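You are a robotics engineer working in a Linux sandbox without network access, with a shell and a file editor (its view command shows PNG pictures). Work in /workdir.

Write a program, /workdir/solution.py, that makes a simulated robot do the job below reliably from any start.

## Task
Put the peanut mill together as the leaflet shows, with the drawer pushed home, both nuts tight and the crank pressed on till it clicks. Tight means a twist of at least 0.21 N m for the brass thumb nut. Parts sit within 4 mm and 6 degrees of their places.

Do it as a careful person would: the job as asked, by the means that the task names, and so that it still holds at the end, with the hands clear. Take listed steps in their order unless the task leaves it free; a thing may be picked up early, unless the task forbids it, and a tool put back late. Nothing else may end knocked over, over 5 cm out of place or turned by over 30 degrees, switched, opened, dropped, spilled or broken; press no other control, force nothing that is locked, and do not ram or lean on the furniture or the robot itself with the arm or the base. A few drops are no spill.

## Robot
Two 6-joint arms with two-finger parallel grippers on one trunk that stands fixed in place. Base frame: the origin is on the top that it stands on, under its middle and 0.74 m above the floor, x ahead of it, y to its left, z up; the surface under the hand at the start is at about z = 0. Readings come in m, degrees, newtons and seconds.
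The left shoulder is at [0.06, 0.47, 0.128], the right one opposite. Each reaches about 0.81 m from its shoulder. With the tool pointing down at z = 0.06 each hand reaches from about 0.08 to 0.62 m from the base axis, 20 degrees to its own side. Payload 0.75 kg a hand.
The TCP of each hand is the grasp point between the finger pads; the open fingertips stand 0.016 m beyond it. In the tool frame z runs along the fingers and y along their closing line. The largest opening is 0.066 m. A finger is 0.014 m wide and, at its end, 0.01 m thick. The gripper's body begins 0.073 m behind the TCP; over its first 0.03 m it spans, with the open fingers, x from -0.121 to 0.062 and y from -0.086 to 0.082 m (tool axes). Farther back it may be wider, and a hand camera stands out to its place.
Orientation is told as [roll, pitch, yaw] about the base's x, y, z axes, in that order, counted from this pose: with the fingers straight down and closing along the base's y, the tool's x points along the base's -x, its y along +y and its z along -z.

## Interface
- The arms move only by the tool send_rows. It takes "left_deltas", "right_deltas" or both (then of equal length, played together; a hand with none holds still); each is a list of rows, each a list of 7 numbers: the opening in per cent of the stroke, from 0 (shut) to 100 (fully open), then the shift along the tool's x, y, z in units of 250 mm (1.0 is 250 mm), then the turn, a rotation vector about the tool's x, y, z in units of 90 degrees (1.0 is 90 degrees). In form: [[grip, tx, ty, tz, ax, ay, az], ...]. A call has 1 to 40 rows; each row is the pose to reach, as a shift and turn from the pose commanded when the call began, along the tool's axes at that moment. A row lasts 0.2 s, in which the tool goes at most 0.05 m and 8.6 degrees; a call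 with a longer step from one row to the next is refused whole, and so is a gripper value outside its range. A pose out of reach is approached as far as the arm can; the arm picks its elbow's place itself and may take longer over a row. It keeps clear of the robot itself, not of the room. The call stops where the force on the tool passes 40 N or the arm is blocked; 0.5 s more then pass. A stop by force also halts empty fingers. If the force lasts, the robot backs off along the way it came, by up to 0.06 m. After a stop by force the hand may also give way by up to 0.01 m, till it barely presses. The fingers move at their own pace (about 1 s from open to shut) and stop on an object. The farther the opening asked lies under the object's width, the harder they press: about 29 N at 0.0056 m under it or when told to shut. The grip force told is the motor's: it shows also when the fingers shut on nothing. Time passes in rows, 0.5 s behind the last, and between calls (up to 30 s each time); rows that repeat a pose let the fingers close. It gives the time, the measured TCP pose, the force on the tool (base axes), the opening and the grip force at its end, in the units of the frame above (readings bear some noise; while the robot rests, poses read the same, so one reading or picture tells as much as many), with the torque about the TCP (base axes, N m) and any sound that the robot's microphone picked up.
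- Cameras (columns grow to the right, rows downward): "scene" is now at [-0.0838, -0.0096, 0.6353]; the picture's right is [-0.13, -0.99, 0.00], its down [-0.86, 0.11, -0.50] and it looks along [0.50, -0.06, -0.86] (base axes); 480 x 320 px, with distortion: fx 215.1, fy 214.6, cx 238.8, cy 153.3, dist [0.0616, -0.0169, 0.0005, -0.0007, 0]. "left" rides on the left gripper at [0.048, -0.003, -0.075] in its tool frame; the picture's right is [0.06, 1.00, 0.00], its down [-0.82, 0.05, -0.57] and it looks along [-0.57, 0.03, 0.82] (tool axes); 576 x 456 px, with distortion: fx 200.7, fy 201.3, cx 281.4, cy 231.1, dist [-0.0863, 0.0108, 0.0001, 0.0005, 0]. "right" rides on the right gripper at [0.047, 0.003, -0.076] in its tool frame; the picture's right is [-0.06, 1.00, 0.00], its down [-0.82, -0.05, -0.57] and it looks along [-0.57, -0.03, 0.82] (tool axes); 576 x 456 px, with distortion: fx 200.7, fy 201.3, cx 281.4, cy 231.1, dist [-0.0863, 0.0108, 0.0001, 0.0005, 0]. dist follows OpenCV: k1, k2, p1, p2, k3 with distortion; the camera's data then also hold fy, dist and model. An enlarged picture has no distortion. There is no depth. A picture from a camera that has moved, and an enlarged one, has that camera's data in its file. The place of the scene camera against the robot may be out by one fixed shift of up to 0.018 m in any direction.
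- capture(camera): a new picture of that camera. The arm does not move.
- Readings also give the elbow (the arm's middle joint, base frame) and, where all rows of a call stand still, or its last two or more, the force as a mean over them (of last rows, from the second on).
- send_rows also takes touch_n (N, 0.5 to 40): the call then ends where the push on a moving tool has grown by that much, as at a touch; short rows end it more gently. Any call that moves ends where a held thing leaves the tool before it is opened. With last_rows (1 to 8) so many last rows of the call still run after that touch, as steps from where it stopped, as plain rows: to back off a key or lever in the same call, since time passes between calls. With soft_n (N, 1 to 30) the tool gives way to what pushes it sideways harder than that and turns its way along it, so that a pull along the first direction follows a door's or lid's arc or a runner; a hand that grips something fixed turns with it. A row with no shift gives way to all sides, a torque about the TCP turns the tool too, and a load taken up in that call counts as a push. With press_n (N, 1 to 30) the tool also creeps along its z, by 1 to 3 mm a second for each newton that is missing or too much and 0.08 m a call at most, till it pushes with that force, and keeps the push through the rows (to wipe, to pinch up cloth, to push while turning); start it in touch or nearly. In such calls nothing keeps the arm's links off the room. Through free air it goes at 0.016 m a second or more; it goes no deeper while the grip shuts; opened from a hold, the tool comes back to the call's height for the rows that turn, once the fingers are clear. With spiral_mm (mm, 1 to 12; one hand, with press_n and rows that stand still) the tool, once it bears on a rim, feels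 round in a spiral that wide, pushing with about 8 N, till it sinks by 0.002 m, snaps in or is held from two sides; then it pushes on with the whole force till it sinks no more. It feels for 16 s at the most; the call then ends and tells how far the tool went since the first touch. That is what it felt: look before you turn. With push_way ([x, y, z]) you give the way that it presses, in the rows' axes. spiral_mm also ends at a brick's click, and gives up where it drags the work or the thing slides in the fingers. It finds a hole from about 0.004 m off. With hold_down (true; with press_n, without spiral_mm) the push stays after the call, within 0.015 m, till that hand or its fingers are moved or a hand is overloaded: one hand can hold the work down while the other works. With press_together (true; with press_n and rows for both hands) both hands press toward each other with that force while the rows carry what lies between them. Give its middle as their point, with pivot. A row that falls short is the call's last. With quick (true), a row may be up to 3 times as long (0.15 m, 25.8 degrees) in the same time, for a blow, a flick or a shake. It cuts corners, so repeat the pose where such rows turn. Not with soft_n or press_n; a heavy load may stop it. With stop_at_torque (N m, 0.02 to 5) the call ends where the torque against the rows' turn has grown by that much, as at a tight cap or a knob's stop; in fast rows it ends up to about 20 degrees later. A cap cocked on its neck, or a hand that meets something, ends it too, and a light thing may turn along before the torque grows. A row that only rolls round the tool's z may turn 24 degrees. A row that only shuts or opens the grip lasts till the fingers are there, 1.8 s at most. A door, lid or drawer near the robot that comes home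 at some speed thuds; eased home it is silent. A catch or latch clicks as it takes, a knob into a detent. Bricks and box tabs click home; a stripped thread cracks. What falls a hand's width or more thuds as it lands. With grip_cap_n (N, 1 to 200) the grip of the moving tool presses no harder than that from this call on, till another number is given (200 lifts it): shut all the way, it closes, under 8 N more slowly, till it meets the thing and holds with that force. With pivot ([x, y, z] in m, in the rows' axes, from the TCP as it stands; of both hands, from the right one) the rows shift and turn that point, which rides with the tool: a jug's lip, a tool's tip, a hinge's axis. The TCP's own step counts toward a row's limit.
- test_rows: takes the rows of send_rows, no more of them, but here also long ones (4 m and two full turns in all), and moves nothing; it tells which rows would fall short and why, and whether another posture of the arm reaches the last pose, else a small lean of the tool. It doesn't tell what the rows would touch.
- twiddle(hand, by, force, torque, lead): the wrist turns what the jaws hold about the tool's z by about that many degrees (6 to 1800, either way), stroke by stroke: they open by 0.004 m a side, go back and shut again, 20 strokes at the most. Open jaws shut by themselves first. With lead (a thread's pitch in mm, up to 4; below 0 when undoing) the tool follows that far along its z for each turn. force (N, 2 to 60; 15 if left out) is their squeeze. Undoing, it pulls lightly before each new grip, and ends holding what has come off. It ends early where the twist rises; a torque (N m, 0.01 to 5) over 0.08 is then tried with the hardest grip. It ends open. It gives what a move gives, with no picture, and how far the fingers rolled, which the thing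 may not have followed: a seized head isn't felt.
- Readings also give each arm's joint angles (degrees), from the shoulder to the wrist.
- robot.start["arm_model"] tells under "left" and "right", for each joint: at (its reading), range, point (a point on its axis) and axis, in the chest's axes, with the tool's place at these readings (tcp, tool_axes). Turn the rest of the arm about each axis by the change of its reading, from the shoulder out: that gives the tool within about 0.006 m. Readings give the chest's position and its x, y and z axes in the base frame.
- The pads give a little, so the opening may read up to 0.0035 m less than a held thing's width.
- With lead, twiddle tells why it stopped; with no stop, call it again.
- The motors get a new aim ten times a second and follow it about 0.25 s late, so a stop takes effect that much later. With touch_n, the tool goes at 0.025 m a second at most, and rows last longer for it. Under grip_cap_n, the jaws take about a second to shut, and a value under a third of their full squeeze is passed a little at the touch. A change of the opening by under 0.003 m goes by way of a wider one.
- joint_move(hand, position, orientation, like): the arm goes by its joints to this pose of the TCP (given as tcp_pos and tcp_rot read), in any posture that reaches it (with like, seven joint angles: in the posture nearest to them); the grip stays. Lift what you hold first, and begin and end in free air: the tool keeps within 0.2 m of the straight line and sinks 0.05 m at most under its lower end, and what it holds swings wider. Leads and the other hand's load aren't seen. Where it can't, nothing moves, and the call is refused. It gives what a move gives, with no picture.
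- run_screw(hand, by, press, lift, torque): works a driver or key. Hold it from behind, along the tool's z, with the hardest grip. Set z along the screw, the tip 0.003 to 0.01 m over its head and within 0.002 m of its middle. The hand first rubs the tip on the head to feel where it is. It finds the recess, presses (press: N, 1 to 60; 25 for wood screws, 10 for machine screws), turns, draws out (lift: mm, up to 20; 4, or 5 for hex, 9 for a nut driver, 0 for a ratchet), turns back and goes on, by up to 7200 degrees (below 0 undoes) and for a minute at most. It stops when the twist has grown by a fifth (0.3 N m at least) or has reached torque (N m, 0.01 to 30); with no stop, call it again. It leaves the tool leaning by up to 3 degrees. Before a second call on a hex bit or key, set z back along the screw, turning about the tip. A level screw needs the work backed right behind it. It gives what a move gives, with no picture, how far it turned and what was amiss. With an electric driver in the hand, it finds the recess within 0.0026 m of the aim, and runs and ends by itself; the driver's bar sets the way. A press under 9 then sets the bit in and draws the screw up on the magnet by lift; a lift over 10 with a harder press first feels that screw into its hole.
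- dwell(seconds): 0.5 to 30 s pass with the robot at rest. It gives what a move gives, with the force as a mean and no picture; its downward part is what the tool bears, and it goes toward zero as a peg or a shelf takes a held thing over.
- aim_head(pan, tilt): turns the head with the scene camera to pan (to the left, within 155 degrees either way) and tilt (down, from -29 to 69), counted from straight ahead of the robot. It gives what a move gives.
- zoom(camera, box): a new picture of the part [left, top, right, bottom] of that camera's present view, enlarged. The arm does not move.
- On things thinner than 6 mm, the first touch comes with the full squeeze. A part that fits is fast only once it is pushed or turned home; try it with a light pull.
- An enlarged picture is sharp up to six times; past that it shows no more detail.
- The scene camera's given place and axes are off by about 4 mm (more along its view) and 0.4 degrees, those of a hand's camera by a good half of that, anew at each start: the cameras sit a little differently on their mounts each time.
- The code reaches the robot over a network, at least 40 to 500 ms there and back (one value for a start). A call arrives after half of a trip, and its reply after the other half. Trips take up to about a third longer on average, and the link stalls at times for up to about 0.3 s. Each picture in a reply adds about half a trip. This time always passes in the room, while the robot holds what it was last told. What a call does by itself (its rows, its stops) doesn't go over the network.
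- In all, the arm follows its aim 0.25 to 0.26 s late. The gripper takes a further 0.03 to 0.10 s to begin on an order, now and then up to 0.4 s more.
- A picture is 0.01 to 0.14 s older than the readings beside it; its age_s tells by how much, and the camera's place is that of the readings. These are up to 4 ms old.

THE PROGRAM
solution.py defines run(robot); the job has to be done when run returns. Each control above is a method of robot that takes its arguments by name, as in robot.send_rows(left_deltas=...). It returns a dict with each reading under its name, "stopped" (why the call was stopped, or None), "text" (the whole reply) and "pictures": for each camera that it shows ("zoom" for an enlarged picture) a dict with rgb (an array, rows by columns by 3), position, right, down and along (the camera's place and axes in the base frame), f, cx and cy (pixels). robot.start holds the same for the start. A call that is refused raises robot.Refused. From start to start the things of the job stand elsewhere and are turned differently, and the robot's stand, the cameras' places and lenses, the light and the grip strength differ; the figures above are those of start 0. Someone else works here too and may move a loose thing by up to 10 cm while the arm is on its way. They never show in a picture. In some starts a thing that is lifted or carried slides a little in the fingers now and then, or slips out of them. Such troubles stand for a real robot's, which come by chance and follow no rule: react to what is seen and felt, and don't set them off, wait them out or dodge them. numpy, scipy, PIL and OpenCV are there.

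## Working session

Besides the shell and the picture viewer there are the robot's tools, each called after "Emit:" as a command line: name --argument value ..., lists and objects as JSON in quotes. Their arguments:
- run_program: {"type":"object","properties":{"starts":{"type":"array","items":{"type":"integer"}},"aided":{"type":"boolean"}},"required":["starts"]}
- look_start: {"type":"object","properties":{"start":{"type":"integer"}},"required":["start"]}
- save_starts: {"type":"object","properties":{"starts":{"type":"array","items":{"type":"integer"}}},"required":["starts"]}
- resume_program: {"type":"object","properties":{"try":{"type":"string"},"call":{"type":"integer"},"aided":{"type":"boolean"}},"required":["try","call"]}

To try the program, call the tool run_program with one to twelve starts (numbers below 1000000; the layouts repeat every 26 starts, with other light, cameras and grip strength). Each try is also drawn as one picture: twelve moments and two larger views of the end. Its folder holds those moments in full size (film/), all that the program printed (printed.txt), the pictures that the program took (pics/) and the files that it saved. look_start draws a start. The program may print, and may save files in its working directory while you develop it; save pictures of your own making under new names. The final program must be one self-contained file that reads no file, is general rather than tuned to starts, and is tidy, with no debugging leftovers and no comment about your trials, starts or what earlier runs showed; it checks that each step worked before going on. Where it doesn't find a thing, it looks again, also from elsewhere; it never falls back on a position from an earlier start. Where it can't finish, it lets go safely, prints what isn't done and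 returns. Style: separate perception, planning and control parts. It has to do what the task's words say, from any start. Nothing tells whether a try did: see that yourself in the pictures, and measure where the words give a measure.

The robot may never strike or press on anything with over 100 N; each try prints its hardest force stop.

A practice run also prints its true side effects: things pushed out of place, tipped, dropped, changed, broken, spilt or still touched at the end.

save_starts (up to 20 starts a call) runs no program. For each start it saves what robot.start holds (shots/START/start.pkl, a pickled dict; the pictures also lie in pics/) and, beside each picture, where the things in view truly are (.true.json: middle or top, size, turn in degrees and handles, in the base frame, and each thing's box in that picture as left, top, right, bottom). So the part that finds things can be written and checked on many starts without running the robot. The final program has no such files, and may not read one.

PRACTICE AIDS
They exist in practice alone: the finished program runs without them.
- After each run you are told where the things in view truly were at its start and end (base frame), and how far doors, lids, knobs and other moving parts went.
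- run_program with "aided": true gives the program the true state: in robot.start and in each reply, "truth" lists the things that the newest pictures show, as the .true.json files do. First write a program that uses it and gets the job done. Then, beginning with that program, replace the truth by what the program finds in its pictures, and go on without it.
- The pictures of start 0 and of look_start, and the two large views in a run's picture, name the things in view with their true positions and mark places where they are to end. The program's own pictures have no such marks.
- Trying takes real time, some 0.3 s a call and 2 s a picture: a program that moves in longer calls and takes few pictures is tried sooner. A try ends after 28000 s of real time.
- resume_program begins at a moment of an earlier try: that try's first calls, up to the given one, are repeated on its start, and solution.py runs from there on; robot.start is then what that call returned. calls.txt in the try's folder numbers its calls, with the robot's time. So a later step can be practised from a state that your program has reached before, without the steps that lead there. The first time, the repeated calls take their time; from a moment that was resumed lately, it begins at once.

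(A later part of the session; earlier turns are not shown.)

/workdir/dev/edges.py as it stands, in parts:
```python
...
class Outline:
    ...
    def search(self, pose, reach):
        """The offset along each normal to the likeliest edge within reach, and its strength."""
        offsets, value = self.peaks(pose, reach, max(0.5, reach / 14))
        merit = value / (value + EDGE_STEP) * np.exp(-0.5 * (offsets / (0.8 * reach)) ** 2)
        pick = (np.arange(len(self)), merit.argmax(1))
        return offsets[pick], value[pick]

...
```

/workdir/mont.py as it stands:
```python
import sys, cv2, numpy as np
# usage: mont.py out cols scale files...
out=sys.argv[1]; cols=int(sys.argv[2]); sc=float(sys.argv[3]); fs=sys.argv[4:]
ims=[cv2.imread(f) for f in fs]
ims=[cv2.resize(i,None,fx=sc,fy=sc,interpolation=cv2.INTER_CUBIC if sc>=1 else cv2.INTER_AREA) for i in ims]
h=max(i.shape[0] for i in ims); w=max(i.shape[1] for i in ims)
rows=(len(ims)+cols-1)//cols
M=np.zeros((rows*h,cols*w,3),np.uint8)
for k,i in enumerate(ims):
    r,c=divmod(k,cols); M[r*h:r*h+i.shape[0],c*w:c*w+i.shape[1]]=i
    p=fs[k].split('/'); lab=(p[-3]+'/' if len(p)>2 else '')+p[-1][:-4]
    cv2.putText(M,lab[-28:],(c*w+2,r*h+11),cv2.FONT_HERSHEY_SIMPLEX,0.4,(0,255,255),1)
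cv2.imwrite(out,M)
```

```bash
cd /workdir; ./lg 037_start38 187 205 200 | grep -av "body OK\|checkpoint" | head -24; echo; ./lg 037_start31 78 150 210 | grep -av "checkpoint" | cut -c1-190
```

```text
[187 662s] truth {'name': 'brass thumb nut', 'centre': [0.094, 0.0, 0.009], 'yaw': -34.0, 'tilt': 0, 'foot_top_z': [0.0, 0.018]}
[187 662s] truth {'name': 'brass thumb nut', 'centre': [0.243, 0.141, 0.11], 'yaw': -162.0, 'tilt': 0, 'foot_top_z': [0.101, 0.119]}
[188 664s] grip r 56 gap 55.4 force 0.1
[189 665s] send_rows {} right hand out of reach, approached as far as the arm can: row 1 (row 1: the arm would meet the robot's body; short by 0.013 m and 2.0 degrees) 
[189 665s] move r 30.0 to [90 0 57] err [0 -0.2 -30.1] [-0.1 0.1 0] F [0 1 2] gap 55.4
[189 665s] !!! trouble in recover : the right arm fell short
[190 665s] truth {'name': 'brass thumb nut', 'centre': [0.094, 0.0, 0.009], 'yaw': -34.0, 'tilt': 0, 'foot_top_z': [0.0, 0.018]}
[190 665s] truth {'name': 'brass thumb nut', 'centre': [0.243, 0.141, 0.11], 'yaw': -162.0, 'tilt': 0, 'foot_top_z': [0.101, 0.119]}
[191 667s] grip r 66 gap 65.9 force 0.1
[192 668s] send_rows {} right hand out of reach, approached as far as the arm can: row 1 (row 1: the arm would meet the robot's body; short by 0.012 m and 2.0 degrees) 
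[192 668s] move r 30.0 to [90 0 57] err [-0.3 -0.5 -30.4] [-0.1 0 0] F [0 0 -0] gap 65.9
[192 668s] !!! trouble in recover : the right arm fell short
[193 668s] truth {'name': 'brass thumb nut', 'centre': [0.094, 0.0, 0.009], 'yaw': -34.0, 'tilt': 0, 'foot_top_z': [0.0, 0.018]}
[193 668s] truth {'name': 'brass thumb nut', 'centre': [0.243, 0.141, 0.11], 'yaw': -162.0, 'tilt': 0, 'foot_top_z': [0.101, 0.119]}
[194 670s] grip r 66 gap 65.9 force 0.1
[195 671s] send_rows {} right hand out of reach, approached as far as the arm can: row 1 (row 1: the arm would meet the robot's body; short by 0.017 m and 2.0 degrees) 
[195 671s] move r 30.0 to [90 0 56] err [-0.1 -0.1 -30] [0 0 0] F [-1 1 0] gap 65.9
[195 671s] !!! trouble in recover : the right arm fell short
[196 671s] truth {'name': 'brass thumb nut', 'centre': [0.094, 0.0, 0.009], 'yaw': -34.0, 'tilt': 0, 'foot_top_z': [0.0, 0.018]}
[196 671s] truth {'name': 'brass thumb nut', 'centre': [0.243, 0.141, 0.11], 'yaw': -162.0, 'tilt': 0, 'foot_top_z': [0.101, 0.119]}
[197 673s] grip r 66 gap 65.9 force 0.1
[198 674s] send_rows {} right hand out of reach, approached as far as the arm can: row 1 (row 1: the arm would meet the robot's body; short by 0.017 m and 2.0 degrees) 
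[198 674s] move r 30.0 to [90 0 56] err [0 -0.1 -30] [0 0 0] F [1 1 -1] gap 65.9
[198 674s] !!! trouble in recover : the right arm fell short

[78 247s] see right spindle OK 0.81/135 moved [-0.2 0.2 -0] [0 0 -0.1] in mill [-108 -346.9 4.7] [0 0.1 -9]
[79 250s] move r T 33.1 to [164 -316 71] err [0.9 0.9 -0.9] [0 -0.1 0.3] F [0 -1 3] gap 50.2
[80 252s] grip r 0 gap 17.6 force 27.4
[81 254s] move r 30.0 to [163 -315 100] err [0.7 0.4 -1.7] [-0.3 0.3 0] F [0 0 -6] gap 17.6 [-107.6 -346.9 33] [-0.3 0.4 -9]
[82 260s] move r 384.3 to [214 44 227] err [2 -6 -14.7] [-2.6 0.3 -0.2] F [-2 -12 -5] gap 17.7 [0.2 -9.2 146.3] [-2.6 -0.9 -71.2]
[83 262s] move r 7.1 to [214 44 209] err [4.1 1.4 3.5] [0.2 -0.7 -0.1] F [4 4 0] gap 17.7 [5.1 0.8 146.5] [0.5 -0.6 -71.1]
[84 262s] see right body OK 0.80/336 moved [-0.2 -0.5 -0.1] [-0.1 0 0]
[84 262s] see right ring OK 0.54/111 0.52/111 moved [0 0 0] [0 0 -0] in mill [0.7 -0.6 73.9] [0.1 0.1 64.7]
[84 262s] see right spindle OK 0.26/96 0.53/94 moved [1.3 -2.9 0.4] [0.5 -2.8 -0] in mill [6.2 -2.3 146.6] [2.4 -3 -71.1]
[85 268s] move r 16.7 to [216 48 196] err [-1 3.2 -0.4] [0.2 0.3 -0.3] F [0 1 1] gap 17.6 [-0.8 3.7 129.8] [0.1 0.4 -69.9]
[86 268s] see right body OK 0.83/349 moved [0 0 0.1] [0 0 -0]
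[86 268s] see right ring OK 0.65/101 0.66/100 moved [0 0 -0] [0 0 0] in mill [0.8 -0.5 73.9] [0.1 0.1 64.7]
[86 268s] see right spindle OK 0.53/97 0.57/82 moved [0.1 0 -0] [-0.1 0 0] in mill [-0.1 3.4 129.4] [0 0.3 -69.9]
[87 274s] move r T 10.7 to [216 48 185] err [-1.3 1.9 0.1] [0.7 -0.1 -0.2] F [0 2 4] gap 17.6 [-0.8 2.9 119.3] [0.7 0.3 -69.7]
[88 274s] see right body OK 0.84/351 moved [-0.1 0 -0.1] [0 0 -0]
[88 274s] see right ring OK 0.57/97 0.57/97 moved [0 0 -0] [0 0 0] in mill [0.7 -0.5 73.9] [0.1 0.1 64.7]
[88 274s] see right spindle OK 0.52/98 0.60/93 moved [0 0 -0] [0 0 -0] in mill [-0.4 2.9 119.1] [0.8 0.3 -69.7]
[89 280s] move r T 12.2 to [216 48 173] err [-0.4 4.7 11.6] [1.9 -0.3 0.1] F [0 -1 9] gap 17.6 [1.1 6.7 118.6] [1.9 0.5 -69.4]
[90 280s] see right body OK 0.82/359 moved [0.1 -0.2 -0.2] [0 0 0]
[90 280s] see right ring OK 0.61/99 0.61/100 moved [-0.1 0 -0] [0 0 0] in mill [0.7 -0.5 73.9] [0.1 0.1 64.7]
[90 280s] see right spindle OK 0.51/97 0.56/98 moved [0 0 0] [0 0 0] in mill [1.8 6.6 118.1] [2 0.6 -69.4]
[91 289s] move r T 5.6 to [216 48 181] err [-1.2 1.7 3.9] [1.1 -0.3 0.1] F [4 7 3] gap 17.6 [-0.3 3.1 118.9] [1.2 0.2 -69.5]
[92 292s] move r T 12.2 to [216 48 172] err [-0.3 4 11] [1.9 -0.4 -0.3] F [1 3 8] gap 17.6 [1.1 6 117.8] [2 0.5 -69.8]
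[93 292s] see right body OK 0.78/358 moved [0 0.2 0.2] [0 0 0]
[93 292s] see right ring OK 0.60/99 0.58/100 moved [-0.1 0 -0] [0 0 0] in mill [0.7 -0.5 73.9] [0.1 0.1 64.7]
[93 292s] see right spindle OK 0.46/97 0.53/98 moved [0 0 0] [0 0 0] in mill [1.5 5.9 117.5] [1.9 0.5 -69.8]
[94 302s] move r T 5.0 to [216 48 180] err [-1.3 2.3 3.8] [0.9 -0.3 -0.1] F [4 8 1] gap 17.6 [-0.5 3.5 118.2] [1 0.2 -69.6]
[95 304s] move r T 12.3 to [216 48 172] err [0.5 6 10.6] [2.4 -0.2 -0.1] F [2 4 10] gap 17.6 [2.2 8.5 116.8] [2.4 0.8 -69.6]
[96 304s] see right body OK 0.78/361 moved [0 -0.2 -0.2] [0 0 -0]
[96 304s] see right ring OK 0.64/102 0.63/102 moved [0 0 -0] [0 0 0] in mill [0.7 -0.5 73.9] [0.2 0.1 64.7]
[96 304s] see right spindle OK 0.44/97 0.48/98 moved [0 0 0] [0 0 -0] in mill [2.6 8.6 116.5] [2.5 0.9 -69.6]
[97 315s] move r T 6.9 to [216 48 179] err [-2.1 3 4.5] [0.9 -0.5 0] F [4 7 1] gap 17.6 [-0.8 4.2 117.9] [1.1 -0.1 -69.5]
[98 317s] move r T 12.6 to [216 48 171] err [-1.2 5.1 11.1] [2.6 -0.3 -0.2] F [2 5 9] gap 17.6 [0.5 8.1 117] [2.6 0.9 -69.7]
[99 317s] see right body OK 0.77/363 moved [0 0 -0.1] [0 0 -0]
[99 317s] see right ring OK 0.58/101 0.58/100 moved [0 0 -0] [0 0 0] in mill [0.7 -0.5 73.9] [0.2 0.1 64.7]
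[99 317s] see right spindle OK 0.46/97 0.56/95 moved [-0.5 -1.1 0] [0.7 0 -0] in mill [0.1 7.2 116.6] [3.3 1.3 -69.6]
[101 330s] move r T 4.8 to [216 50 179] err [-1.2 3.1 3.6] [0.9 -0.2 0] F [4 9 -0] gap 17.6 [-0.3 4.2 117.1] [0.9 0.2 -69.6]
[102 333s] move r T 12.5 to [216 50 170] err [-0.8 6.9 10.2] [2.3 -0.5 0.1] F [1 6 10] gap 17.6 [1.3 9.4 115.2] [2.5 0.6 -69.5]
[103 333s] see right body OK 0.74/358 moved [-0.2 0 0.1] [0 0 0]
[103 333s] see right ring FAIL 0.39/102 0.44/101 moved [0 0 -0] [0 0 -0] in mill [0.7 -0.5 73.9] [0.2 0.1 64.7]
[103 333s] see right spindle OK 0.38/96 0.51/88 moved [-1.3 -2.1 3.9] [2.2 0.7 0] in mill [-0.1 7.5 118.6] [4.3 2.3 -69.5]
[104 340s] move r T 12.8 to [217 54 168] err [-3.6 5.9 8.2] [1.7 -0.6 0.4] F [3 4 8] gap 17.6 [-1.6 8.1 114.6] [2 0.2 -69.9]
[105 340s] see right body OK 0.73/327 moved [0 -0.2 -0] [0 0 -0]
[105 340s] see right ring OK 0.36/98 0.53/97 moved [-0.2 -0.1 -0] [0.1 -0.1 0] in mill [0.5 -0.6 73.8] [0.2 0 64.7]
[105 340s] see right spindle OK 0.48/91 0.48/86 moved [0 0 0] [0 0 -0.1] in mill [-1.2 7.9 114.1] [2.1 0.3 -70.1]
[106 347s] move r T 29.4 to [217 54 204] err [-2.8 3 1.6] [0.5 0 0.4] F [0 0 -5] gap 17.6 [-2.2 3.8 144.6] [0.5 0.2 -70.1]
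[106 347s] !!! trouble in stack : the spindle does not find its way
[107 347s] truth {'name': 'grinding spindle', 'centre': [0.212, 0.041, 0.183], 'yaw': -160.0, 'tilt': 43, 'foot_top_z': [0.123, 0.243]}
[108 347s] see right spindle OK 0.44/89 0.54/92 moved [-1.1 -5 -0.7] [-3.6 0.4 -0] in mill [-3.6 -1.1 144.1] [-3.2 -1.1 -70.1]
[108 347s] --- survey ['spindle']
[110 347s] see scene body OK 0.89/747 moved [0 0 0] [0 0 -0]
[110 347s] see scene cover FAIL 0.00/0 moved [0 0 0] [0 0 -0] in mill [-87.8 -228.4 4.5] [0 0.1 -9.1]
[110 347s] see scene cover OK 0.95/223 moved [-0.1 0 0.2] [0 0 -0] in mill [-87.8 -228.3 4.7] [0 0.1 -9.1]
[110 347s] see scene crank FAIL 0.00/0 moved [0 0 -0] [0 0 0] in mill [-185.4 -264.7 4.5] [0 0.1 -9.7]
[110 347s] see scene crank OK 0.90/184 moved [0 0 0.1] [0 0 0] in mill [-185.4 -264.7 4.6] [0 0.1 -9.7]
[110 347s] see scene hopper FAIL 0.00/0 moved [0 0 0] [0 0 0] in mill [6.5 -275.4 4] [0 0.1 -9.8]
[110 347s] see scene hopper OK 0.94/383 moved [-0.2 0 0.2] [0 0 0] in mill [6.3 -275.3 4.2] [0 0.1 -9.8]
[110 347s] see scene near nut OK 0.92/55 moved [0 -0.1 0] [0 0 0] in mill [-123.8 281.8 4.1] [0 0.1 -9.1]
[110 347s] see scene far nut OK 0.94/54 moved [0 0 -0] [0 0 -0] in mill [-129.6 218.1 4.1] [0 0.1 -9.1]
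[111 354s] move r 17.9 to [217 55 223] err [-4.9 2 -1.4] [0.2 0.4 0.5] F [2 8 0] gap 17.6 [-4.8 3 159.6] [0 0.5 -69.7]
[112 355s] move r 17.4 to [217 55 205] err [0.8 -0.2 -0] [0.2 -0.4 0] F [1 5 -1] gap 17.6 [1.2 -0.1 142.9] [0.4 -0.3 -70.1]
[113 355s] see right body OK 0.73/321 moved [0.2 -0.2 -0] [0 0 -0]
[113 355s] see right ring OK 0.51/98 0.52/97 moved [-0.1 0 0] [0 0 0] in mill [0.3 -0.6 73.9] [0.1 -0.1 64.7]
[113 355s] see right spindle OK 0.49/90 0.53/91 moved [0 0 0] [0 0 0.2] in mill [1.8 -0.3 142.3] [0.4 -0.3 -70]
[114 361s] move r 12.2 to [217 55 193] err [0.5 1.6 1.2] [0 -0.1 -0] F [0 1 0] gap 17.6 [0.8 1.6 131.3] [0.1 0 -70]
[115 361s] see right body OK 0.73/326 moved [-0.1 0 -0] [0 0 0]
[115 361s] see right ring OK 0.50/96 0.56/95 moved [-0.1 0 0] [0 0 0] in mill [0.3 -0.6 73.9] [0.1 0 64.7]
[115 361s] see right spindle OK 0.45/91 0.47/93 moved [0 0 0] [0.1 0 0] in mill [1.3 1.6 130.8] [0.1 0 -70]
[116 366s] move r T 11.8 to [218 55 182] err [-0.9 -0.1 1.2] [0.2 -0.2 0.2] F [-1 0 -1] gap 17.6 [-0.7 0.2 120.3] [0.3 -0.1 -69.8]
[117 366s] see right body OK 0.75/329 moved [-0.3 -0.3 -0.2] [0 0 0]
[117 366s] see right ring OK 0.54/92 0.58/90 moved [0 0 0] [0 0 0] in mill [0.3 -0.6 73.9] [0.2 0 64.7]
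[117 366s] see right spindle OK 0.55/94 0.57/93 moved [0 0 0] [-0.1 0 0.4] in mill [-0.3 0.1 119.9] [0.1 -0.1 -69.4]
[118 372s] move r T 12.0 to [217 55 170] err [-1.4 -0.4 1.4] [0.3 0.1 0.1] F [0 1 0] gap 17.6 [-1.5 0.1 109.2] [0.2 0.2 -69.4]
[119 374s] move r T 12.1 to [217 55 160] err [-0.6 -0.6 2.2] [0.1 -0.1 -0.1] F [-1 -1 3] gap 17.6 [-0.5 -0.5 99.4] [0.2 -0.1 -69.6]
[120 376s] move r T 12.1 to [218 55 150] err [-0.8 1 6] [0.4 0 -0] F [0 -1 6] gap 17.6 [-0.6 1.6 93.4] [0.4 0.2 -69.5]
[121 376s] see right body OK 0.77/309 moved [0 0.1 0.1] [0 0 0]
[121 376s] see right ring OK 0.44/109 0.61/110 moved [0 0.3 0.4] [-0.1 0 -0] in mill [0.3 -0.4 74.2] [0.1 0 64.7]
[121 376s] see right spindle OK 0.51/95 0.59/91 moved [0 0 0] [0 0 -0] in mill [-0.3 1.4 92.9] [0.4 0.2 -69.6]
[122 385s] move r T 3.2 to [218 55 152] err [-1.5 0 1.5] [0.3 0.1 -0.2] F [3 7 -1] gap 17.6 [-1.6 0.6 91.4] [0.3 0.2 -69.8]
[123 387s] move r T 12.1 to [218 55 142] err [4 -0.7 7.8] [0.8 -0.5 -0.3] F [0 -2 6] gap 17.6 [4.4 -0.5 87] [1 -0.1 -69.8]
[124 387s] see right body OK 0.79/312 moved [0 -0.1 -0.2] [0 0 -0]
[124 387s] see right ring OK 0.62/113 0.61/114 moved [0 0.1 0.2] [0.2 -0.1 0] in mill [0.4 -0.3 74.4] [0.1 -0.2 64.7]
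[124 387s] see right spindle OK 0.43/80 0.38/63 moved [0 0 0] [0 0 0.1] in mill [5 -0.7 86.8] [1.1 -0.1 -69.8]
[125 397s] move r T 5.6 to [218 55 146] err [0.9 0.2 4.1] [0.4 -0.4 -0.3] F [3 6 0] gap 17.6 [1.3 0.4 87.8] [0.5 -0.2 -69.8]
[126 400s] move r T 12.1 to [218 55 138] err [0.8 2.5 10.7] [1.3 -0.3 -0.2] F [1 1 8] gap 17.6 [1.7 3.7 86.3] [1.4 0.3 -69.7]
[127 400s] see right body OK 0.77/310 moved [-0.2 -0.1 -0.1] [0 0 0]
[127 400s] see right ring OK 0.62/114 0.60/115 moved [0 0.1 0.1] [0.1 -0.1 0] in mill [0.4 -0.2 74.5] [0.1 -0.3 64.7]
[127 400s] see right spindle OK 0.47/95 0.49/93 moved [0 0 0] [0 0 -0.2] in mill [2.1 3.7 85.7] [1.5 0.3 -70]
[128 409s] move r T 4.3 to [218 55 145] err [0.2 0 2.8] [0.4 -0.2 -0.4] F [3 6 -2] gap 17.6 [0.5 0.4 85.4] [0.5 0 -70.1]
[129 412s] move r T 11.0 to [218 55 137] err [0.1 2.6 9.9] [1.3 -0.2 -0.3] F [0 1 7] gap 17.6 [0.9 3.9 84.2] [1.4 0.4 -70]
[130 412s] see right body OK 0.77/307 moved [-0.3 -0.1 -0.1] [0 0 -0]
[130 412s] see right ring OK 0.63/115 0.63/116 moved [0 0.1 0.1] [0.1 -0.1 0] in mill [0.5 -0.1 74.6] [0.2 -0.5 64.7]
[130 412s] see right spindle OK 0.42/91 0.54/86 moved [0 -0.5 -2.7] [2.7 3.2 0.1] in mill [1 3.3 81.1] [2.5 4.7 -69.9]
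[132 426s] move r T 5.2 to [214 59 143] err [-1.2 1.1 2.4] [0.2 0.1 -0.1] F [2 6 -1] gap 17.6 [-1.1 1.6 80.4] [0.2 0.2 -71.9]
[133 428s] move r T 6.2 to [214 59 139] err [-1.3 1.2 4.2] [0.6 -0.1 -0] F [-1 0 5] gap 17.6 [-0.8 2 78.5] [0.6 0.1 -71.8]
[134 428s] see right body OK 0.77/306 moved [0.1 0.1 0.2] [0 0 0]
[134 428s] see right ring OK 0.55/116 0.54/118 moved [0 0.1 0.1] [0.1 -0.1 0] in mill [0.5 -0.1 74.6] [0.2 -0.6 64.7]
[134 428s] see right spindle OK 0.49/83 0.59/87 moved [1.5 -0.6 -0.4] [-1.1 -1.9 0.1] in mill [0.8 0.7 77.7] [0.4 -2.2 -71.6]
[134 428s] --- release ['right', 'spindle', 'body']
[135 432s] grip r 34 gap 34.4 force 0.1
[136 435s] move r 55.0 to [205 34 189] err [-2.9 -0.6 3.2] [0.4 0 0.1] F [1 6 1] gap 34.4
[136 435s] --- check_seated ['right', 'spindle']
[137 435s] see right body OK 0.88/444 moved [0 0 -0.1] [0 0 0]
[137 435s] see right spindle OK 0.39/117 0.52/37 moved [-3.1 -5.1 -5] [21 -9.1 0.1] in mill [-3.8 -4.5 71] [24.4 1.4 -70.6]
[138 445s] move r 411.1 to [300 -360 258] err [-0.1 1.4 8] [1.4 -1.5 0.2] F [0 0 -3] gap 34.4
[139 446s] move r 26.0 to [300 -360 240] err [1.3 0.3 -2.7] [-0.1 0.2 0.1] F [0 0 1] gap 34.4
[140 446s] see scene body OK 0.90/770 moved [0 0 0.2] [0 0 0]
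[140 446s] see scene spindle OK 0.32/110 0.58/44 moved [-4.1 2.3 -2.8] [-8.1 -13.2 -3.1] in mill [-7.5 -1.6 68.2] [22.8 -15.4 -70.3]
[140 446s] !!! trouble in check_seated : the spindle does not sit in its place
[140 446s] !!! trouble in stack : the spindle does not sit in its place
[141 446s] truth {'name': 'grinding spindle', 'centre': [0.081, 0.136, 0.012], 'yaw': 129.0, 'tilt': 94, 'foot_top_z': [-0.015, 0.039]}
[141 446s] --- survey ['spindle']
[143 446s] see scene body OK 0.94/768 moved [0 0 0] [0 0 0]
[143 446s] see scene cover FAIL 0.00/0 moved [0 0 0] [0 0 -0] in mill [-87.9 -228.3 4.6] [0 0.1 -9.1]
[143 446s] see scene cover OK 0.96/224 moved [-0.1 0 0.1] [0 0 -0] in mill [-87.9 -228.2 4.7] [-0.1 0.1 -9.1]
[143 446s] see scene crank FAIL 0.00/0 moved [0 0 0] [0 0 0] in mill [-185.4 -264.6 4.6] [0 0.1 -9.7]
[143 446s] see scene crank OK 0.91/184 moved [0 0 0.1] [0 0 0] in mill [-185.4 -264.6 4.7] [-0.1 0.1 -9.7]
[143 446s] see scene hopper FAIL 0.00/0 moved [0 0 0] [0 0 -0] in mill [6.3 -275.3 4.1] [-0.1 0.1 -9.8]
[143 446s] see scene hopper OK 0.88/383 moved [0 0 -0] [0 0 -0] in mill [6.2 -275.3 4.1] [-0.1 0.1 -9.8]
[143 446s] see scene near nut OK 0.89/55 moved [0 0 -0] [0 0 0] in mill [-123.6 281.9 4] [0 0.1 -9.1]
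[143 446s] see scene far nut OK 0.96/54 moved [0 0 -0] [0 0 -0] in mill [-129.5 218.2 4] [0 0.1 -9.1]
[143 446s] see scene spindle OK 0.67/35 moved [0 0.1 -0] [-0.3 -0.1 0.5] in mill [-7.5 -1.6 68.2] [22.6 -15.5 -69.8]
[143 446s] --- lift ['right', 'spindle']
[144 462s] move r 393.4 to [191 16 201] err [-1.4 1 -4.4] [-1 -0.3 0.3] F [-3 -7 -2] gap 50.2
[145 463s] move r 13.7 to [191 16 183] err [1.1 -1.8 -3.9] [-0.7 0.2 -0.4] F [3 10 2] gap 50.2
[146 463s] see right spindle FAIL 0.28/109 0.28/109 moved [0 0 -0] [0 0 -0] in mill [-7.5 -1.6 68.2] [22.6 -15.5 -69.8]
[146 463s] !!! trouble in lift : the spindle is not where it was
[146 463s] !!! trouble in stack : the spindle is not where it was
[147 463s] truth {'name': 'grinding spindle', 'centre': [0.081, 0.136, 0.012], 'yaw': 129.0, 'tilt': 94, 'foot_top_z': [-0.015, 0.039]}
[148 467s] grip r 62 gap 62.4 force 0.1
[149 469s] move r 30.0 to [196 7 208] err [0.7 -0.3 1.1] [0.3 -0.2 0.1] F [0 1 -3] gap 62.4
[150 476s] move r 384.6 to [300 -360 258] err [-4.2 0.9 1.6] [1 -0.2 -0.1] F [2 2 1] gap 62.4
```

```bash
cd /workdir; ls runs/037_start31/v0[78]*; python3 mont.py /tmp/m.png 3 0.62 runs/037_start31/v078.jpg runs/037_start31/v084.jpg runs/037_start31/v086.jpg runs/037_start31/v090.jpg runs/037_start31/v103.jpg runs/037_start31/v108.jpg
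```

```text
runs/037_start31/v070.jpg
runs/037_start31/v073.jpg
runs/037_start31/v076.jpg
runs/037_start31/v078.jpg
runs/037_start31/v084.jpg
runs/037_start31/v086.jpg
runs/037_start31/v088.jpg
```

View /tmp/m.png

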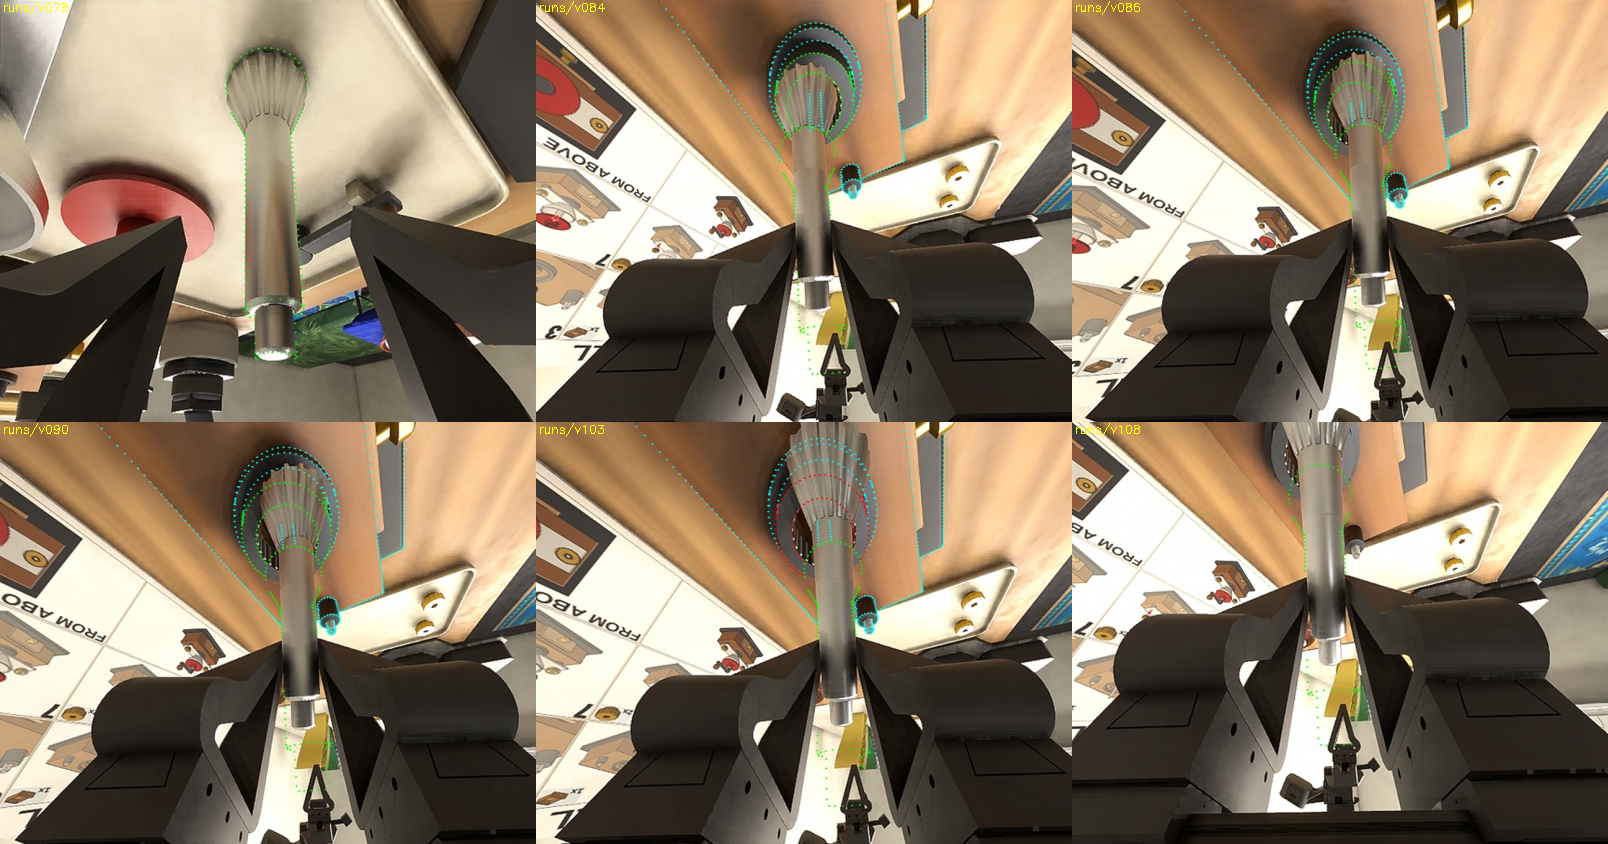

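```bash
cd /workdir; for s in 28 29 32; do grep -a "hopper" runs/037_start$s/log.txt | grep -a "see\|truth" | head -9 | sed 's/  */ /g' | cut -c1-170; echo; done; ./lg 037_start36 104 138 190 | grep -av "checkpoint\|body OK"
```

```text
[2 0s] see scene hopper OK 0.84/384 moved [ 2.6 -2.1 0.6] [-0.1 -0. -0. ] in mill [ 38.8 -263.2 4.2] [0. 0. 9.2] f513 8.8s
[103 333s] see right hopper FAIL 0.16/339 0.24/351 moved [ 0. -0. 0.] [-0. 0. 0.] in mill [ 38.6 -263.1 3.9] [0.1 0.1 9.2] f438 14.7s
[104 333s] truth {'name': 'mill hopper', 'centre': [0.238, -0.258, 0.032], 'yaw': -91.0, 'tilt': 0, 'foot_top_z': [0.004, 0.059]}
[104 333s] truth {'name': 'hopper cover', 'centre': [0.15, -0.2, 0.017], 'yaw': -90.0, 'tilt': 0, 'foot_top_z': [0.004, 0.03]}
[110 351s] see scene hopper OK 0.76/376 moved [ 1.8 -1.3 0.7] [-0. -0. -0.] in mill [ 31.2 -292. 4.1] [0.1 0.1 8.6] f503 3.9s
[113 376s] see right hopper OK 0.88/350 moved [-0.4 0.8 -0.9] [-0. -0.1 0.1] in mill [ 31.3 -291.9 3.9] [0. 0. 8.6] f440 10.0s
[115 381s] see right hopper OK 0.90/330 moved [-0.2 -0. -0.1] [-0. -0. -0.] in mill [ 31.3 -291.9 4. ] [0. 0. 8.6] f391 1.4s
[121 400s] see right hopper OK 0.95/240 moved [-0.5 1.4 0.8] [ 0.3 -1. 1.9] in mill [ -2.1 1. 209.1] [ 0.3 -0.8 1.9] f325 4.9s
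[122 400s] see scene hopper OK 0.90/276 moved [ 0. -0.8 0.9] [0.2 0.1 0. ] in mill [ -2.1 0.4 210. ] [ 0.4 -0.7 1.9] f640 1.8s

[2 0s] see scene hopper OK 0.87/349 moved [ 1.2 -0.8 0.7] [-0. -0. -0.1] in mill [ 36.1 -255.9 4.4] [0. 0. 5.] f465 8.1s
[96 309s] see right hopper FAIL 0.18/304 0.25/271 moved [-0. 0. 0.] [-0. -0. 0.] in mill [ 35.8 -256.3 4.9] [-0. 0.1 5. ] f372 19.3s
[97 309s] truth {'name': 'mill hopper', 'centre': [0.241, -0.259, 0.032], 'yaw': -90.0, 'tilt': 0, 'foot_top_z': [0.004, 0.059]}
[97 309s] truth {'name': 'hopper cover', 'centre': [0.15, -0.2, 0.017], 'yaw': -90.0, 'tilt': 0, 'foot_top_z': [0.004, 0.03]}
[103 326s] see scene hopper OK 0.82/343 moved [ 1. -0.7 0.4] [-0. -0. -0.] in mill [ 29.3 -285.6 4.6] [-0. 0.1 5.1] f465 5.2s
[106 351s] see right hopper OK 0.91/306 moved [ 1.3 -1.5 0.6] [-0. -0.2 0.1] in mill [ 29.5 -286. 4.4] [0. 0.1 5.2] f367 8.3s
[108 355s] see right hopper OK 0.92/291 moved [-0.1 -0.2 0. ] [ 0. -0. -0.] in mill [ 29.5 -286. 4.5] [0. 0.1 5.2] f323 1.9s
[114 374s] see right hopper OK 0.82/238 moved [-1.4 1.5 0.2] [-0.1 -1.3 3.5] in mill [ -1.9 2.5 210.4] [ 0.2 -1.4 3.7] f276 8.7s
[115 374s] see scene hopper OK 0.88/155 moved [ 0.1 -0.7 0.6] [0. 0.1 0.1] in mill [ -1.7 1.8 211. ] [ 0.2 -1.3 3.8] f679 1.3s

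[2 0s] see scene hopper OK 0.89/390 moved [-0.4 0.8 0.4] [-0. -0. -0.4] in mill [ 36.8 -271. 4.2] [ 0. 0. 11.7] f513 8.3s
[102 297s] see right hopper FAIL 0.16/328 0.26/322 moved [-0. 0. -0.] [-0. -0. -0.] in mill [ 36.4 -271.4 4.3] [ 0. 0.1 11.6] f442 10.6s
[103 297s] truth {'name': 'mill hopper', 'centre': [0.219, -0.24, 0.032], 'yaw': -87.0, 'tilt': 0, 'foot_top_z': [0.004, 0.059]}
[103 297s] truth {'name': 'hopper cover', 'centre': [0.136, -0.19, 0.017], 'yaw': -88.0, 'tilt': 0, 'foot_top_z': [0.004, 0.03]}
[109 313s] see scene hopper OK 0.88/381 moved [ 0.9 -0.7 0.2] [-0. 0. -0.1] in mill [ 23.7 -298.5 4. ] [ 0. 0.1 12. ] f512 7.4s
[112 338s] see right hopper OK 0.79/348 moved [-3.6 0.2 -2.3] [-0.2 0. 0.4] in mill [ 23.6 -298.3 4. ] [ 0. -0. 12.1] f442 7.5s
[114 342s] see right hopper OK 0.81/330 moved [-0.3 -0.2 -0.2] [-0.1 -0.1 -0.1] in mill [ 23.5 -298.3 4.1] [-0. -0.1 12. ] f386 7.4s
[120 360s] see right hopper OK 0.86/245 moved [-0.6 2.7 0.3] [-0.1 -1.3 3.1] in mill [ -0.6 1.9 211.5] [ 0.1 -1.3 3.1] f325 8.0s
[121 360s] see scene hopper OK 0.87/258 moved [ 0. -1. 0.8] [0.2 0.1 0.1] in mill [ -0.4 1.1 212.2] [ 0.3 -1.2 3.1] f616 1.9s

[104 322s] move r 11.9 to [229 13 264] err [-1 0.9 -3.1] [0 0 -0.5] F [4 9 2] gap 5.3 [-0.8 0.5 208.9] [0 0 -0.5]
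[105 322s] see right hopper OK 0.83/223 moved [-1.8 2 0.5] [0.3 -1.2 3.2] in mill [2.5 1.2 210.7] [0.6 1.4 2.7]
[106 322s] see scene hopper OK 0.83/312 moved [0.5 0.2 1.1] [0.1 0.3 0.1] in mill [2.5 1.5 211.5] [0.5 1.6 2.8]
[107 335s] move r 81.4 to [224 12 182] err [2.4 -1.5 0.6] [0.1 -0.1 -0.1] F [1 1 2] gap 5.3 [2.9 -0.7 130.6] [0.1 -0.1 -0.1]
[108 337s] move r 15.7 to [225 12 167] err [0.3 0.3 0.4] [0 0.1 -0.2] F [-1 0 1] gap 5.3 [0.2 0.3 115.4] [0 0.1 -0.2]
[109 337s] see right hopper OK 0.90/216 moved [-0.1 0 0] [0 0.1 0.1] in mill [-1 -0.5 115.7] [0 0.1 -0]
[110 337s] see scene hopper OK 0.92/286 moved [-0.1 -0.1 -0.8] [-0.1 0.1 0.2] in mill [-1.1 -0.6 115.1] [-0.1 0.2 0.2]
[111 344s] move r T 11.2 to [225 12 155] err [0.3 -0.4 -2.2] [-0.1 -0.1 -0.2] F [1 2 1] gap 5.3 [0.6 -0.3 101.8] [0 -0.1 -0.2]
[112 344s] see right hopper OK 0.88/215 moved [0 0 0] [0 0 0] in mill [0.3 -1.2 101.9] [-0.1 0 -0.2]
[113 344s] see scene hopper OK 0.89/282 moved [0 -0.1 -0.2] [0 0.1 0] in mill [0.3 -1.2 101.9] [-0.1 0 -0.1]
[114 350s] move r T 7.5 to [226 12 146] err [0.9 1.2 3.9] [0.4 -0.3 -0.2] F [0 2 7] gap 5.3 [0.9 1.8 98.7] [0.4 -0.1 -0.2]
[115 350s] see right hopper OK 0.85/212 moved [0 0 0] [0 0 0] in mill [0.7 0.8 98.5] [0.3 -0.1 -0.2]
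[116 350s] see scene hopper OK 0.89/279 moved [0 0 0] [0 0 0] in mill [0.7 0.9 98.6] [0.3 0 -0.1]
[117 360s] move r T 2.9 to [226 12 147] err [1.4 -0.2 3] [0.1 0.2 -0.3] F [-1 -5 -1] gap 5.3 [1.5 0.2 98.5] [0.1 0.2 -0.3]
[118 362s] move r T 4.3 to [226 12 146] err [1.1 1.1 3.8] [0.4 -0.2 -0.4] F [1 1 9] gap 5.3 [1.3 1.8 98.6] [0.4 -0.1 -0.5]
[119 362s] see right hopper OK 0.86/212 moved [0 0 -0] [0 0 0] in mill [1.1 1.1 98.6] [0.4 0.1 -0.4]
[120 362s] see scene hopper OK 0.90/279 moved [0 -0.1 -0.2] [0 0 0] in mill [1.1 1 98.4] [0.3 0.1 -0.4]
[121 372s] move r T 3.0 to [226 12 147] err [1.5 0.5 3] [0.4 -0.1 -0.5] F [0 -3 0] gap 5.3 [1.8 1.2 98.6] [0.4 0 -0.5]
[122 374s] move r T 4.2 to [226 12 146] err [0.8 1 3.4] [0.4 0 -0.1] F [1 -1 8] gap 5.3 [0.5 1.5 98.2] [0.4 0.1 -0.1]
[123 374s] see right hopper OK 0.71/213 moved [0 0 -0] [0 0 0] in mill [0.3 0.4 98.4] [0.4 0.3 -0.1]
[124 374s] see scene hopper OK 0.89/281 moved [0 0 -0.2] [0 0 0] in mill [0.3 0.4 98.3] [0.3 0.3 -0]
[125 385s] move r T 2.8 to [226 12 147] err [1.8 1.2 2.9] [0.5 0 -0.5] F [0 1 2] gap 5.3 [1.8 2.1 98.6] [0.5 0.1 -0.5]
[126 387s] move r T 4.3 to [226 12 146] err [1.5 1 3.7] [0.4 -0.2 -0.4] F [0 -2 4] gap 5.3 [1.6 1.7 98.4] [0.4 -0.1 -0.4]
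[127 387s] see right hopper OK 0.81/212 moved [0 0 -0] [0 0 0] in mill [1.5 0.7 98.3] [0.3 0.1 -0.4]
[128 387s] see scene hopper OK 0.88/280 moved [-0.1 -0.1 -0.3] [0 0 0] in mill [1.4 0.6 98.1] [0.3 0.1 -0.3]
[129 399s] move r T 3.1 to [226 12 146] err [1.1 -0.3 2.9] [0.2 0.2 -0.4] F [0 -3 -1] gap 5.3 [1.3 0.1 98.1] [0.1 0.3 -0.4]
[130 401s] move r T 3.7 to [226 12 146] err [1.3 0.8 3.3] [0.4 -0.1 -0.3] F [2 0 7] gap 5.3 [1.3 1.5 98.1] [0.4 0 -0.3]
[131 401s] see right hopper OK 0.56/213 0.89/214 moved [-1.1 0.2 -0.2] [0 1 0.6] in mill [0.2 0.5 98.1] [0.2 1.2 0.4]
[132 401s] see scene hopper OK 0.90/286 moved [0.2 -0.1 0] [0 -0.1 -0.1] in mill [0.4 0.5 98.2] [0.2 1.1 0.3]
[133 408s] move r T 3.9 to [226 12 146] err [1.2 1.6 4] [0.4 -0.1 -0] F [1 2 8] gap 5.3 [0.9 2.2 98.8] [0.4 0 -0.1]
[134 408s] see right hopper OK 0.88/213 moved [-0.1 0 -0.1] [0 0 0] in mill [0.6 1.1 98.4] [0.4 0.1 -0.1]
[135 408s] see scene hopper OK 0.89/280 moved [0 -0.1 -0.1] [0 0.1 0.1] in mill [0.6 1.1 98.3] [0.3 0.2 -0]
[136 420s] move r T 113.9 to [222 13 263] err [-1.8 0.2 -0.5] [-0.1 0.5 0.2] F [-2 -8 -6] gap 5.3 [-2.3 -0.5 211.4] [-0.2 0.4 0.2]
[136 420s] !!! trouble in stack : the hopper does not find its way
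[137 420s] truth {'name': 'mill hopper', 'centre': [0.235, 0.056, 0.237], 'yaw': -105.0, 'tilt': 1, 'foot_top_z': [0.209, 0.266]}
[137 420s] truth {'name': 'hopper cover', 'centre': [0.142, -0.193, 0.017], 'yaw': -92.0, 'tilt': 0, 'foot_top_z': [0.004, 0.03]}
[138 420s] see right hopper OK 0.89/222 moved [0 0 0] [0 0 -0] in mill [-2.5 -1.5 211.2] [-0.3 0.6 0.2]
[138 420s] --- survey ['hopper']
```

```bash
cd /workdir; cat > /tmp/st.py <<'E'
import re,glob,sys,collections,numpy as np
np.set_printoptions(suppress=True,precision=2,linewidth=200)
rel=collections.defaultdict(list); chk=collections.defaultdict(list); sup=collections.defaultdict(list); big=[]
for f in sorted(sum((glob.glob('/workdir/runs/%s_*/log.txt'%r) for r in sys.argv[1:]),[])):
    last={}; mode=None; held=None
    for l in open(f,errors='ignore'):
        m=re.search(r'see (\w+) ([a-z ]+) (OK|FAIL) ([\d./ ]+) moved \[(.*?)\] \[(.*?)\] in mill \[(.*?)\] \[(.*?)\]',l)
        if m:
            cam,n,ok,s,mv,mr,p,r=m.groups(); p=np.array(p.split(),float); s=[float(x.split('/')[0]) for x in s.split()]; mv=np.array(mv.split(),float); mr=np.array(mr.split(),float)
            last[n]=p
            if mode==n: chk[n].append((p[2] if n!='drawer' else p[0],max(s),np.linalg.norm(np.array(r.split(),float)[:2]))); mode=None
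            if held==n:
                sup[n,cam=='scene'].append(max(s))
                if np.linalg.norm(mv)>5 or np.linalg.norm(mr)>6 or max(s)<.56: big.append((f.split('/')[-2],l.split()[0],cam,n,s,mv,mr))
        m=re.search(r"--- (release|check_seated|lift) \['(\w+)', '([a-z ]+)'(.*)",l)
        if m:
            if m[1]=='release':
                held=None
                if 'body' in m[4]: rel[m[3]].append(last[m[3]][2])
            elif m[1]=='lift': pend=m[3]; held=None
            else: mode=m[3]
        if ' grip ' in l and ' 0 gap' in l and 'pend' in dir() and pend: held=pend; pend=None
for n in rel: print(n,'release',np.percentile(rel[n],[0,10,50,90,100]),'check',np.percentile([c[0] for c in chk[n]],[0,10,50,90,100]),'sup',np.percentile([c[1] for c in chk[n]],[0,10,50]),'tilt',np.percentile([c[2] for c in chk[n]],[50,90,100]))
for k in sup: print(k,len(sup[k]),np.percentile(sup[k],[0,2,10,50,90]))
for b in big:
    if b[0]!='037_start31': print(*b)
E
python3 /tmp/st.py 029 037 | cut -c1-200 | head -90
```

```text
Traceback (most recent call last):
  File "/tmp/st.py", line 23, in <module>
    for n in rel: print(n,'release',np.percentile(rel[n],[0,10,50,90,100]),'check',np.percentile([c[0] for c in chk[n]],[0,10,50,90,100]),'sup',np.percentile([c[1] for c in chk[n]],[0,10,50]),'tilt',np.percentile([c[2] for c in chk[n]],[50,90,100]))
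                                                                                   ~~~~~~~~~~~~~^^^^^^^^^^^^^^^^^^^^^^^^^^^^^^^^^^^^^^^^^
IndexError: index -1 is out of bounds for axis 0 with size 0
```

```bash
cd /workdir; sed -i "s/--- (release|check_seated|lift)/--- (release|check_seated|lift|grip)/; s/elif m\[1\]=='lift'/elif m[1] in ('lift','grip')/; s/^for n in rel: print/for n in rel: chk[n] and print/" /tmp/st.py; python3 /tmp/st.py 029 037 2>&1| cut -c1-200 | head -90
```

```text
ring release [73.9 74.  74.2 75.4 75.7] check [73.8 73.9 74.  74.2 74.3] sup [0.71 0.75 0.77] tilt [0.14 0.28 0.36]
spindle release [76.1  76.2  76.75 77.68 78.  ] check [71.   76.01 76.2  76.29 76.3 ] sup [0.52 0.8  0.88] tilt [ 0.25  0.36 24.44]
hopper release [96.  96.4 96.5 97.  97.7] check [96.2 96.2 96.4 96.6 96.6] sup [0.73 0.81 0.87] tilt [0.22 0.32 0.5 ]
far nut release [106.7  107.09 107.7  108.4  108.8 ] check [100.1  100.2  100.2  100.44 101.3 ] sup [0.64 0.67 0.69] tilt [0.1  0.22 1.  ]
cover release [145.   145.1  145.3  145.52 146.  ] check [144.8  144.9  145.   145.22 145.4 ] sup [0.85 0.88 0.92] tilt [0.12 0.28 0.45]
crank release [187.7  187.89 188.65 190.03 190.3 ] check [178.1  178.2  180.15 180.5  181.1 ] sup [0.65 0.68 0.71] tilt [1.22 1.71 1.92]
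('drawer', True) 104 [0.7  0.72 0.77 0.85 0.92]
('ring', False) 74 [0.59 0.61 0.67 0.76 0.86]
('spindle', False) 105 [0.43 0.48 0.55 0.86 0.91]
('hopper', False) 104 [0.69 0.71 0.82 0.88 0.93]
('hopper', True) 102 [0.75 0.82 0.87 0.9  0.93]
('far nut', False) 65 [0.68 0.69 0.7  0.74 0.87]
('cover', False) 125 [0.72 0.76 0.83 0.87 0.9 ]
('cover', True) 125 [0.68 0.82 0.86 0.9  0.94]
('crank', True) 65 [0.71 0.73 0.75 0.84 0.91]
('crank', False) 64 [0.68 0.69 0.73 0.78 0.84]
('far nut', True) 1 [0.94 0.94 0.94 0.94 0.94]
037_start36 [173 right hopper [0.44, 0.85] [0.6 4.6 5.3] [ 4.8 -1.2  0.1]
```

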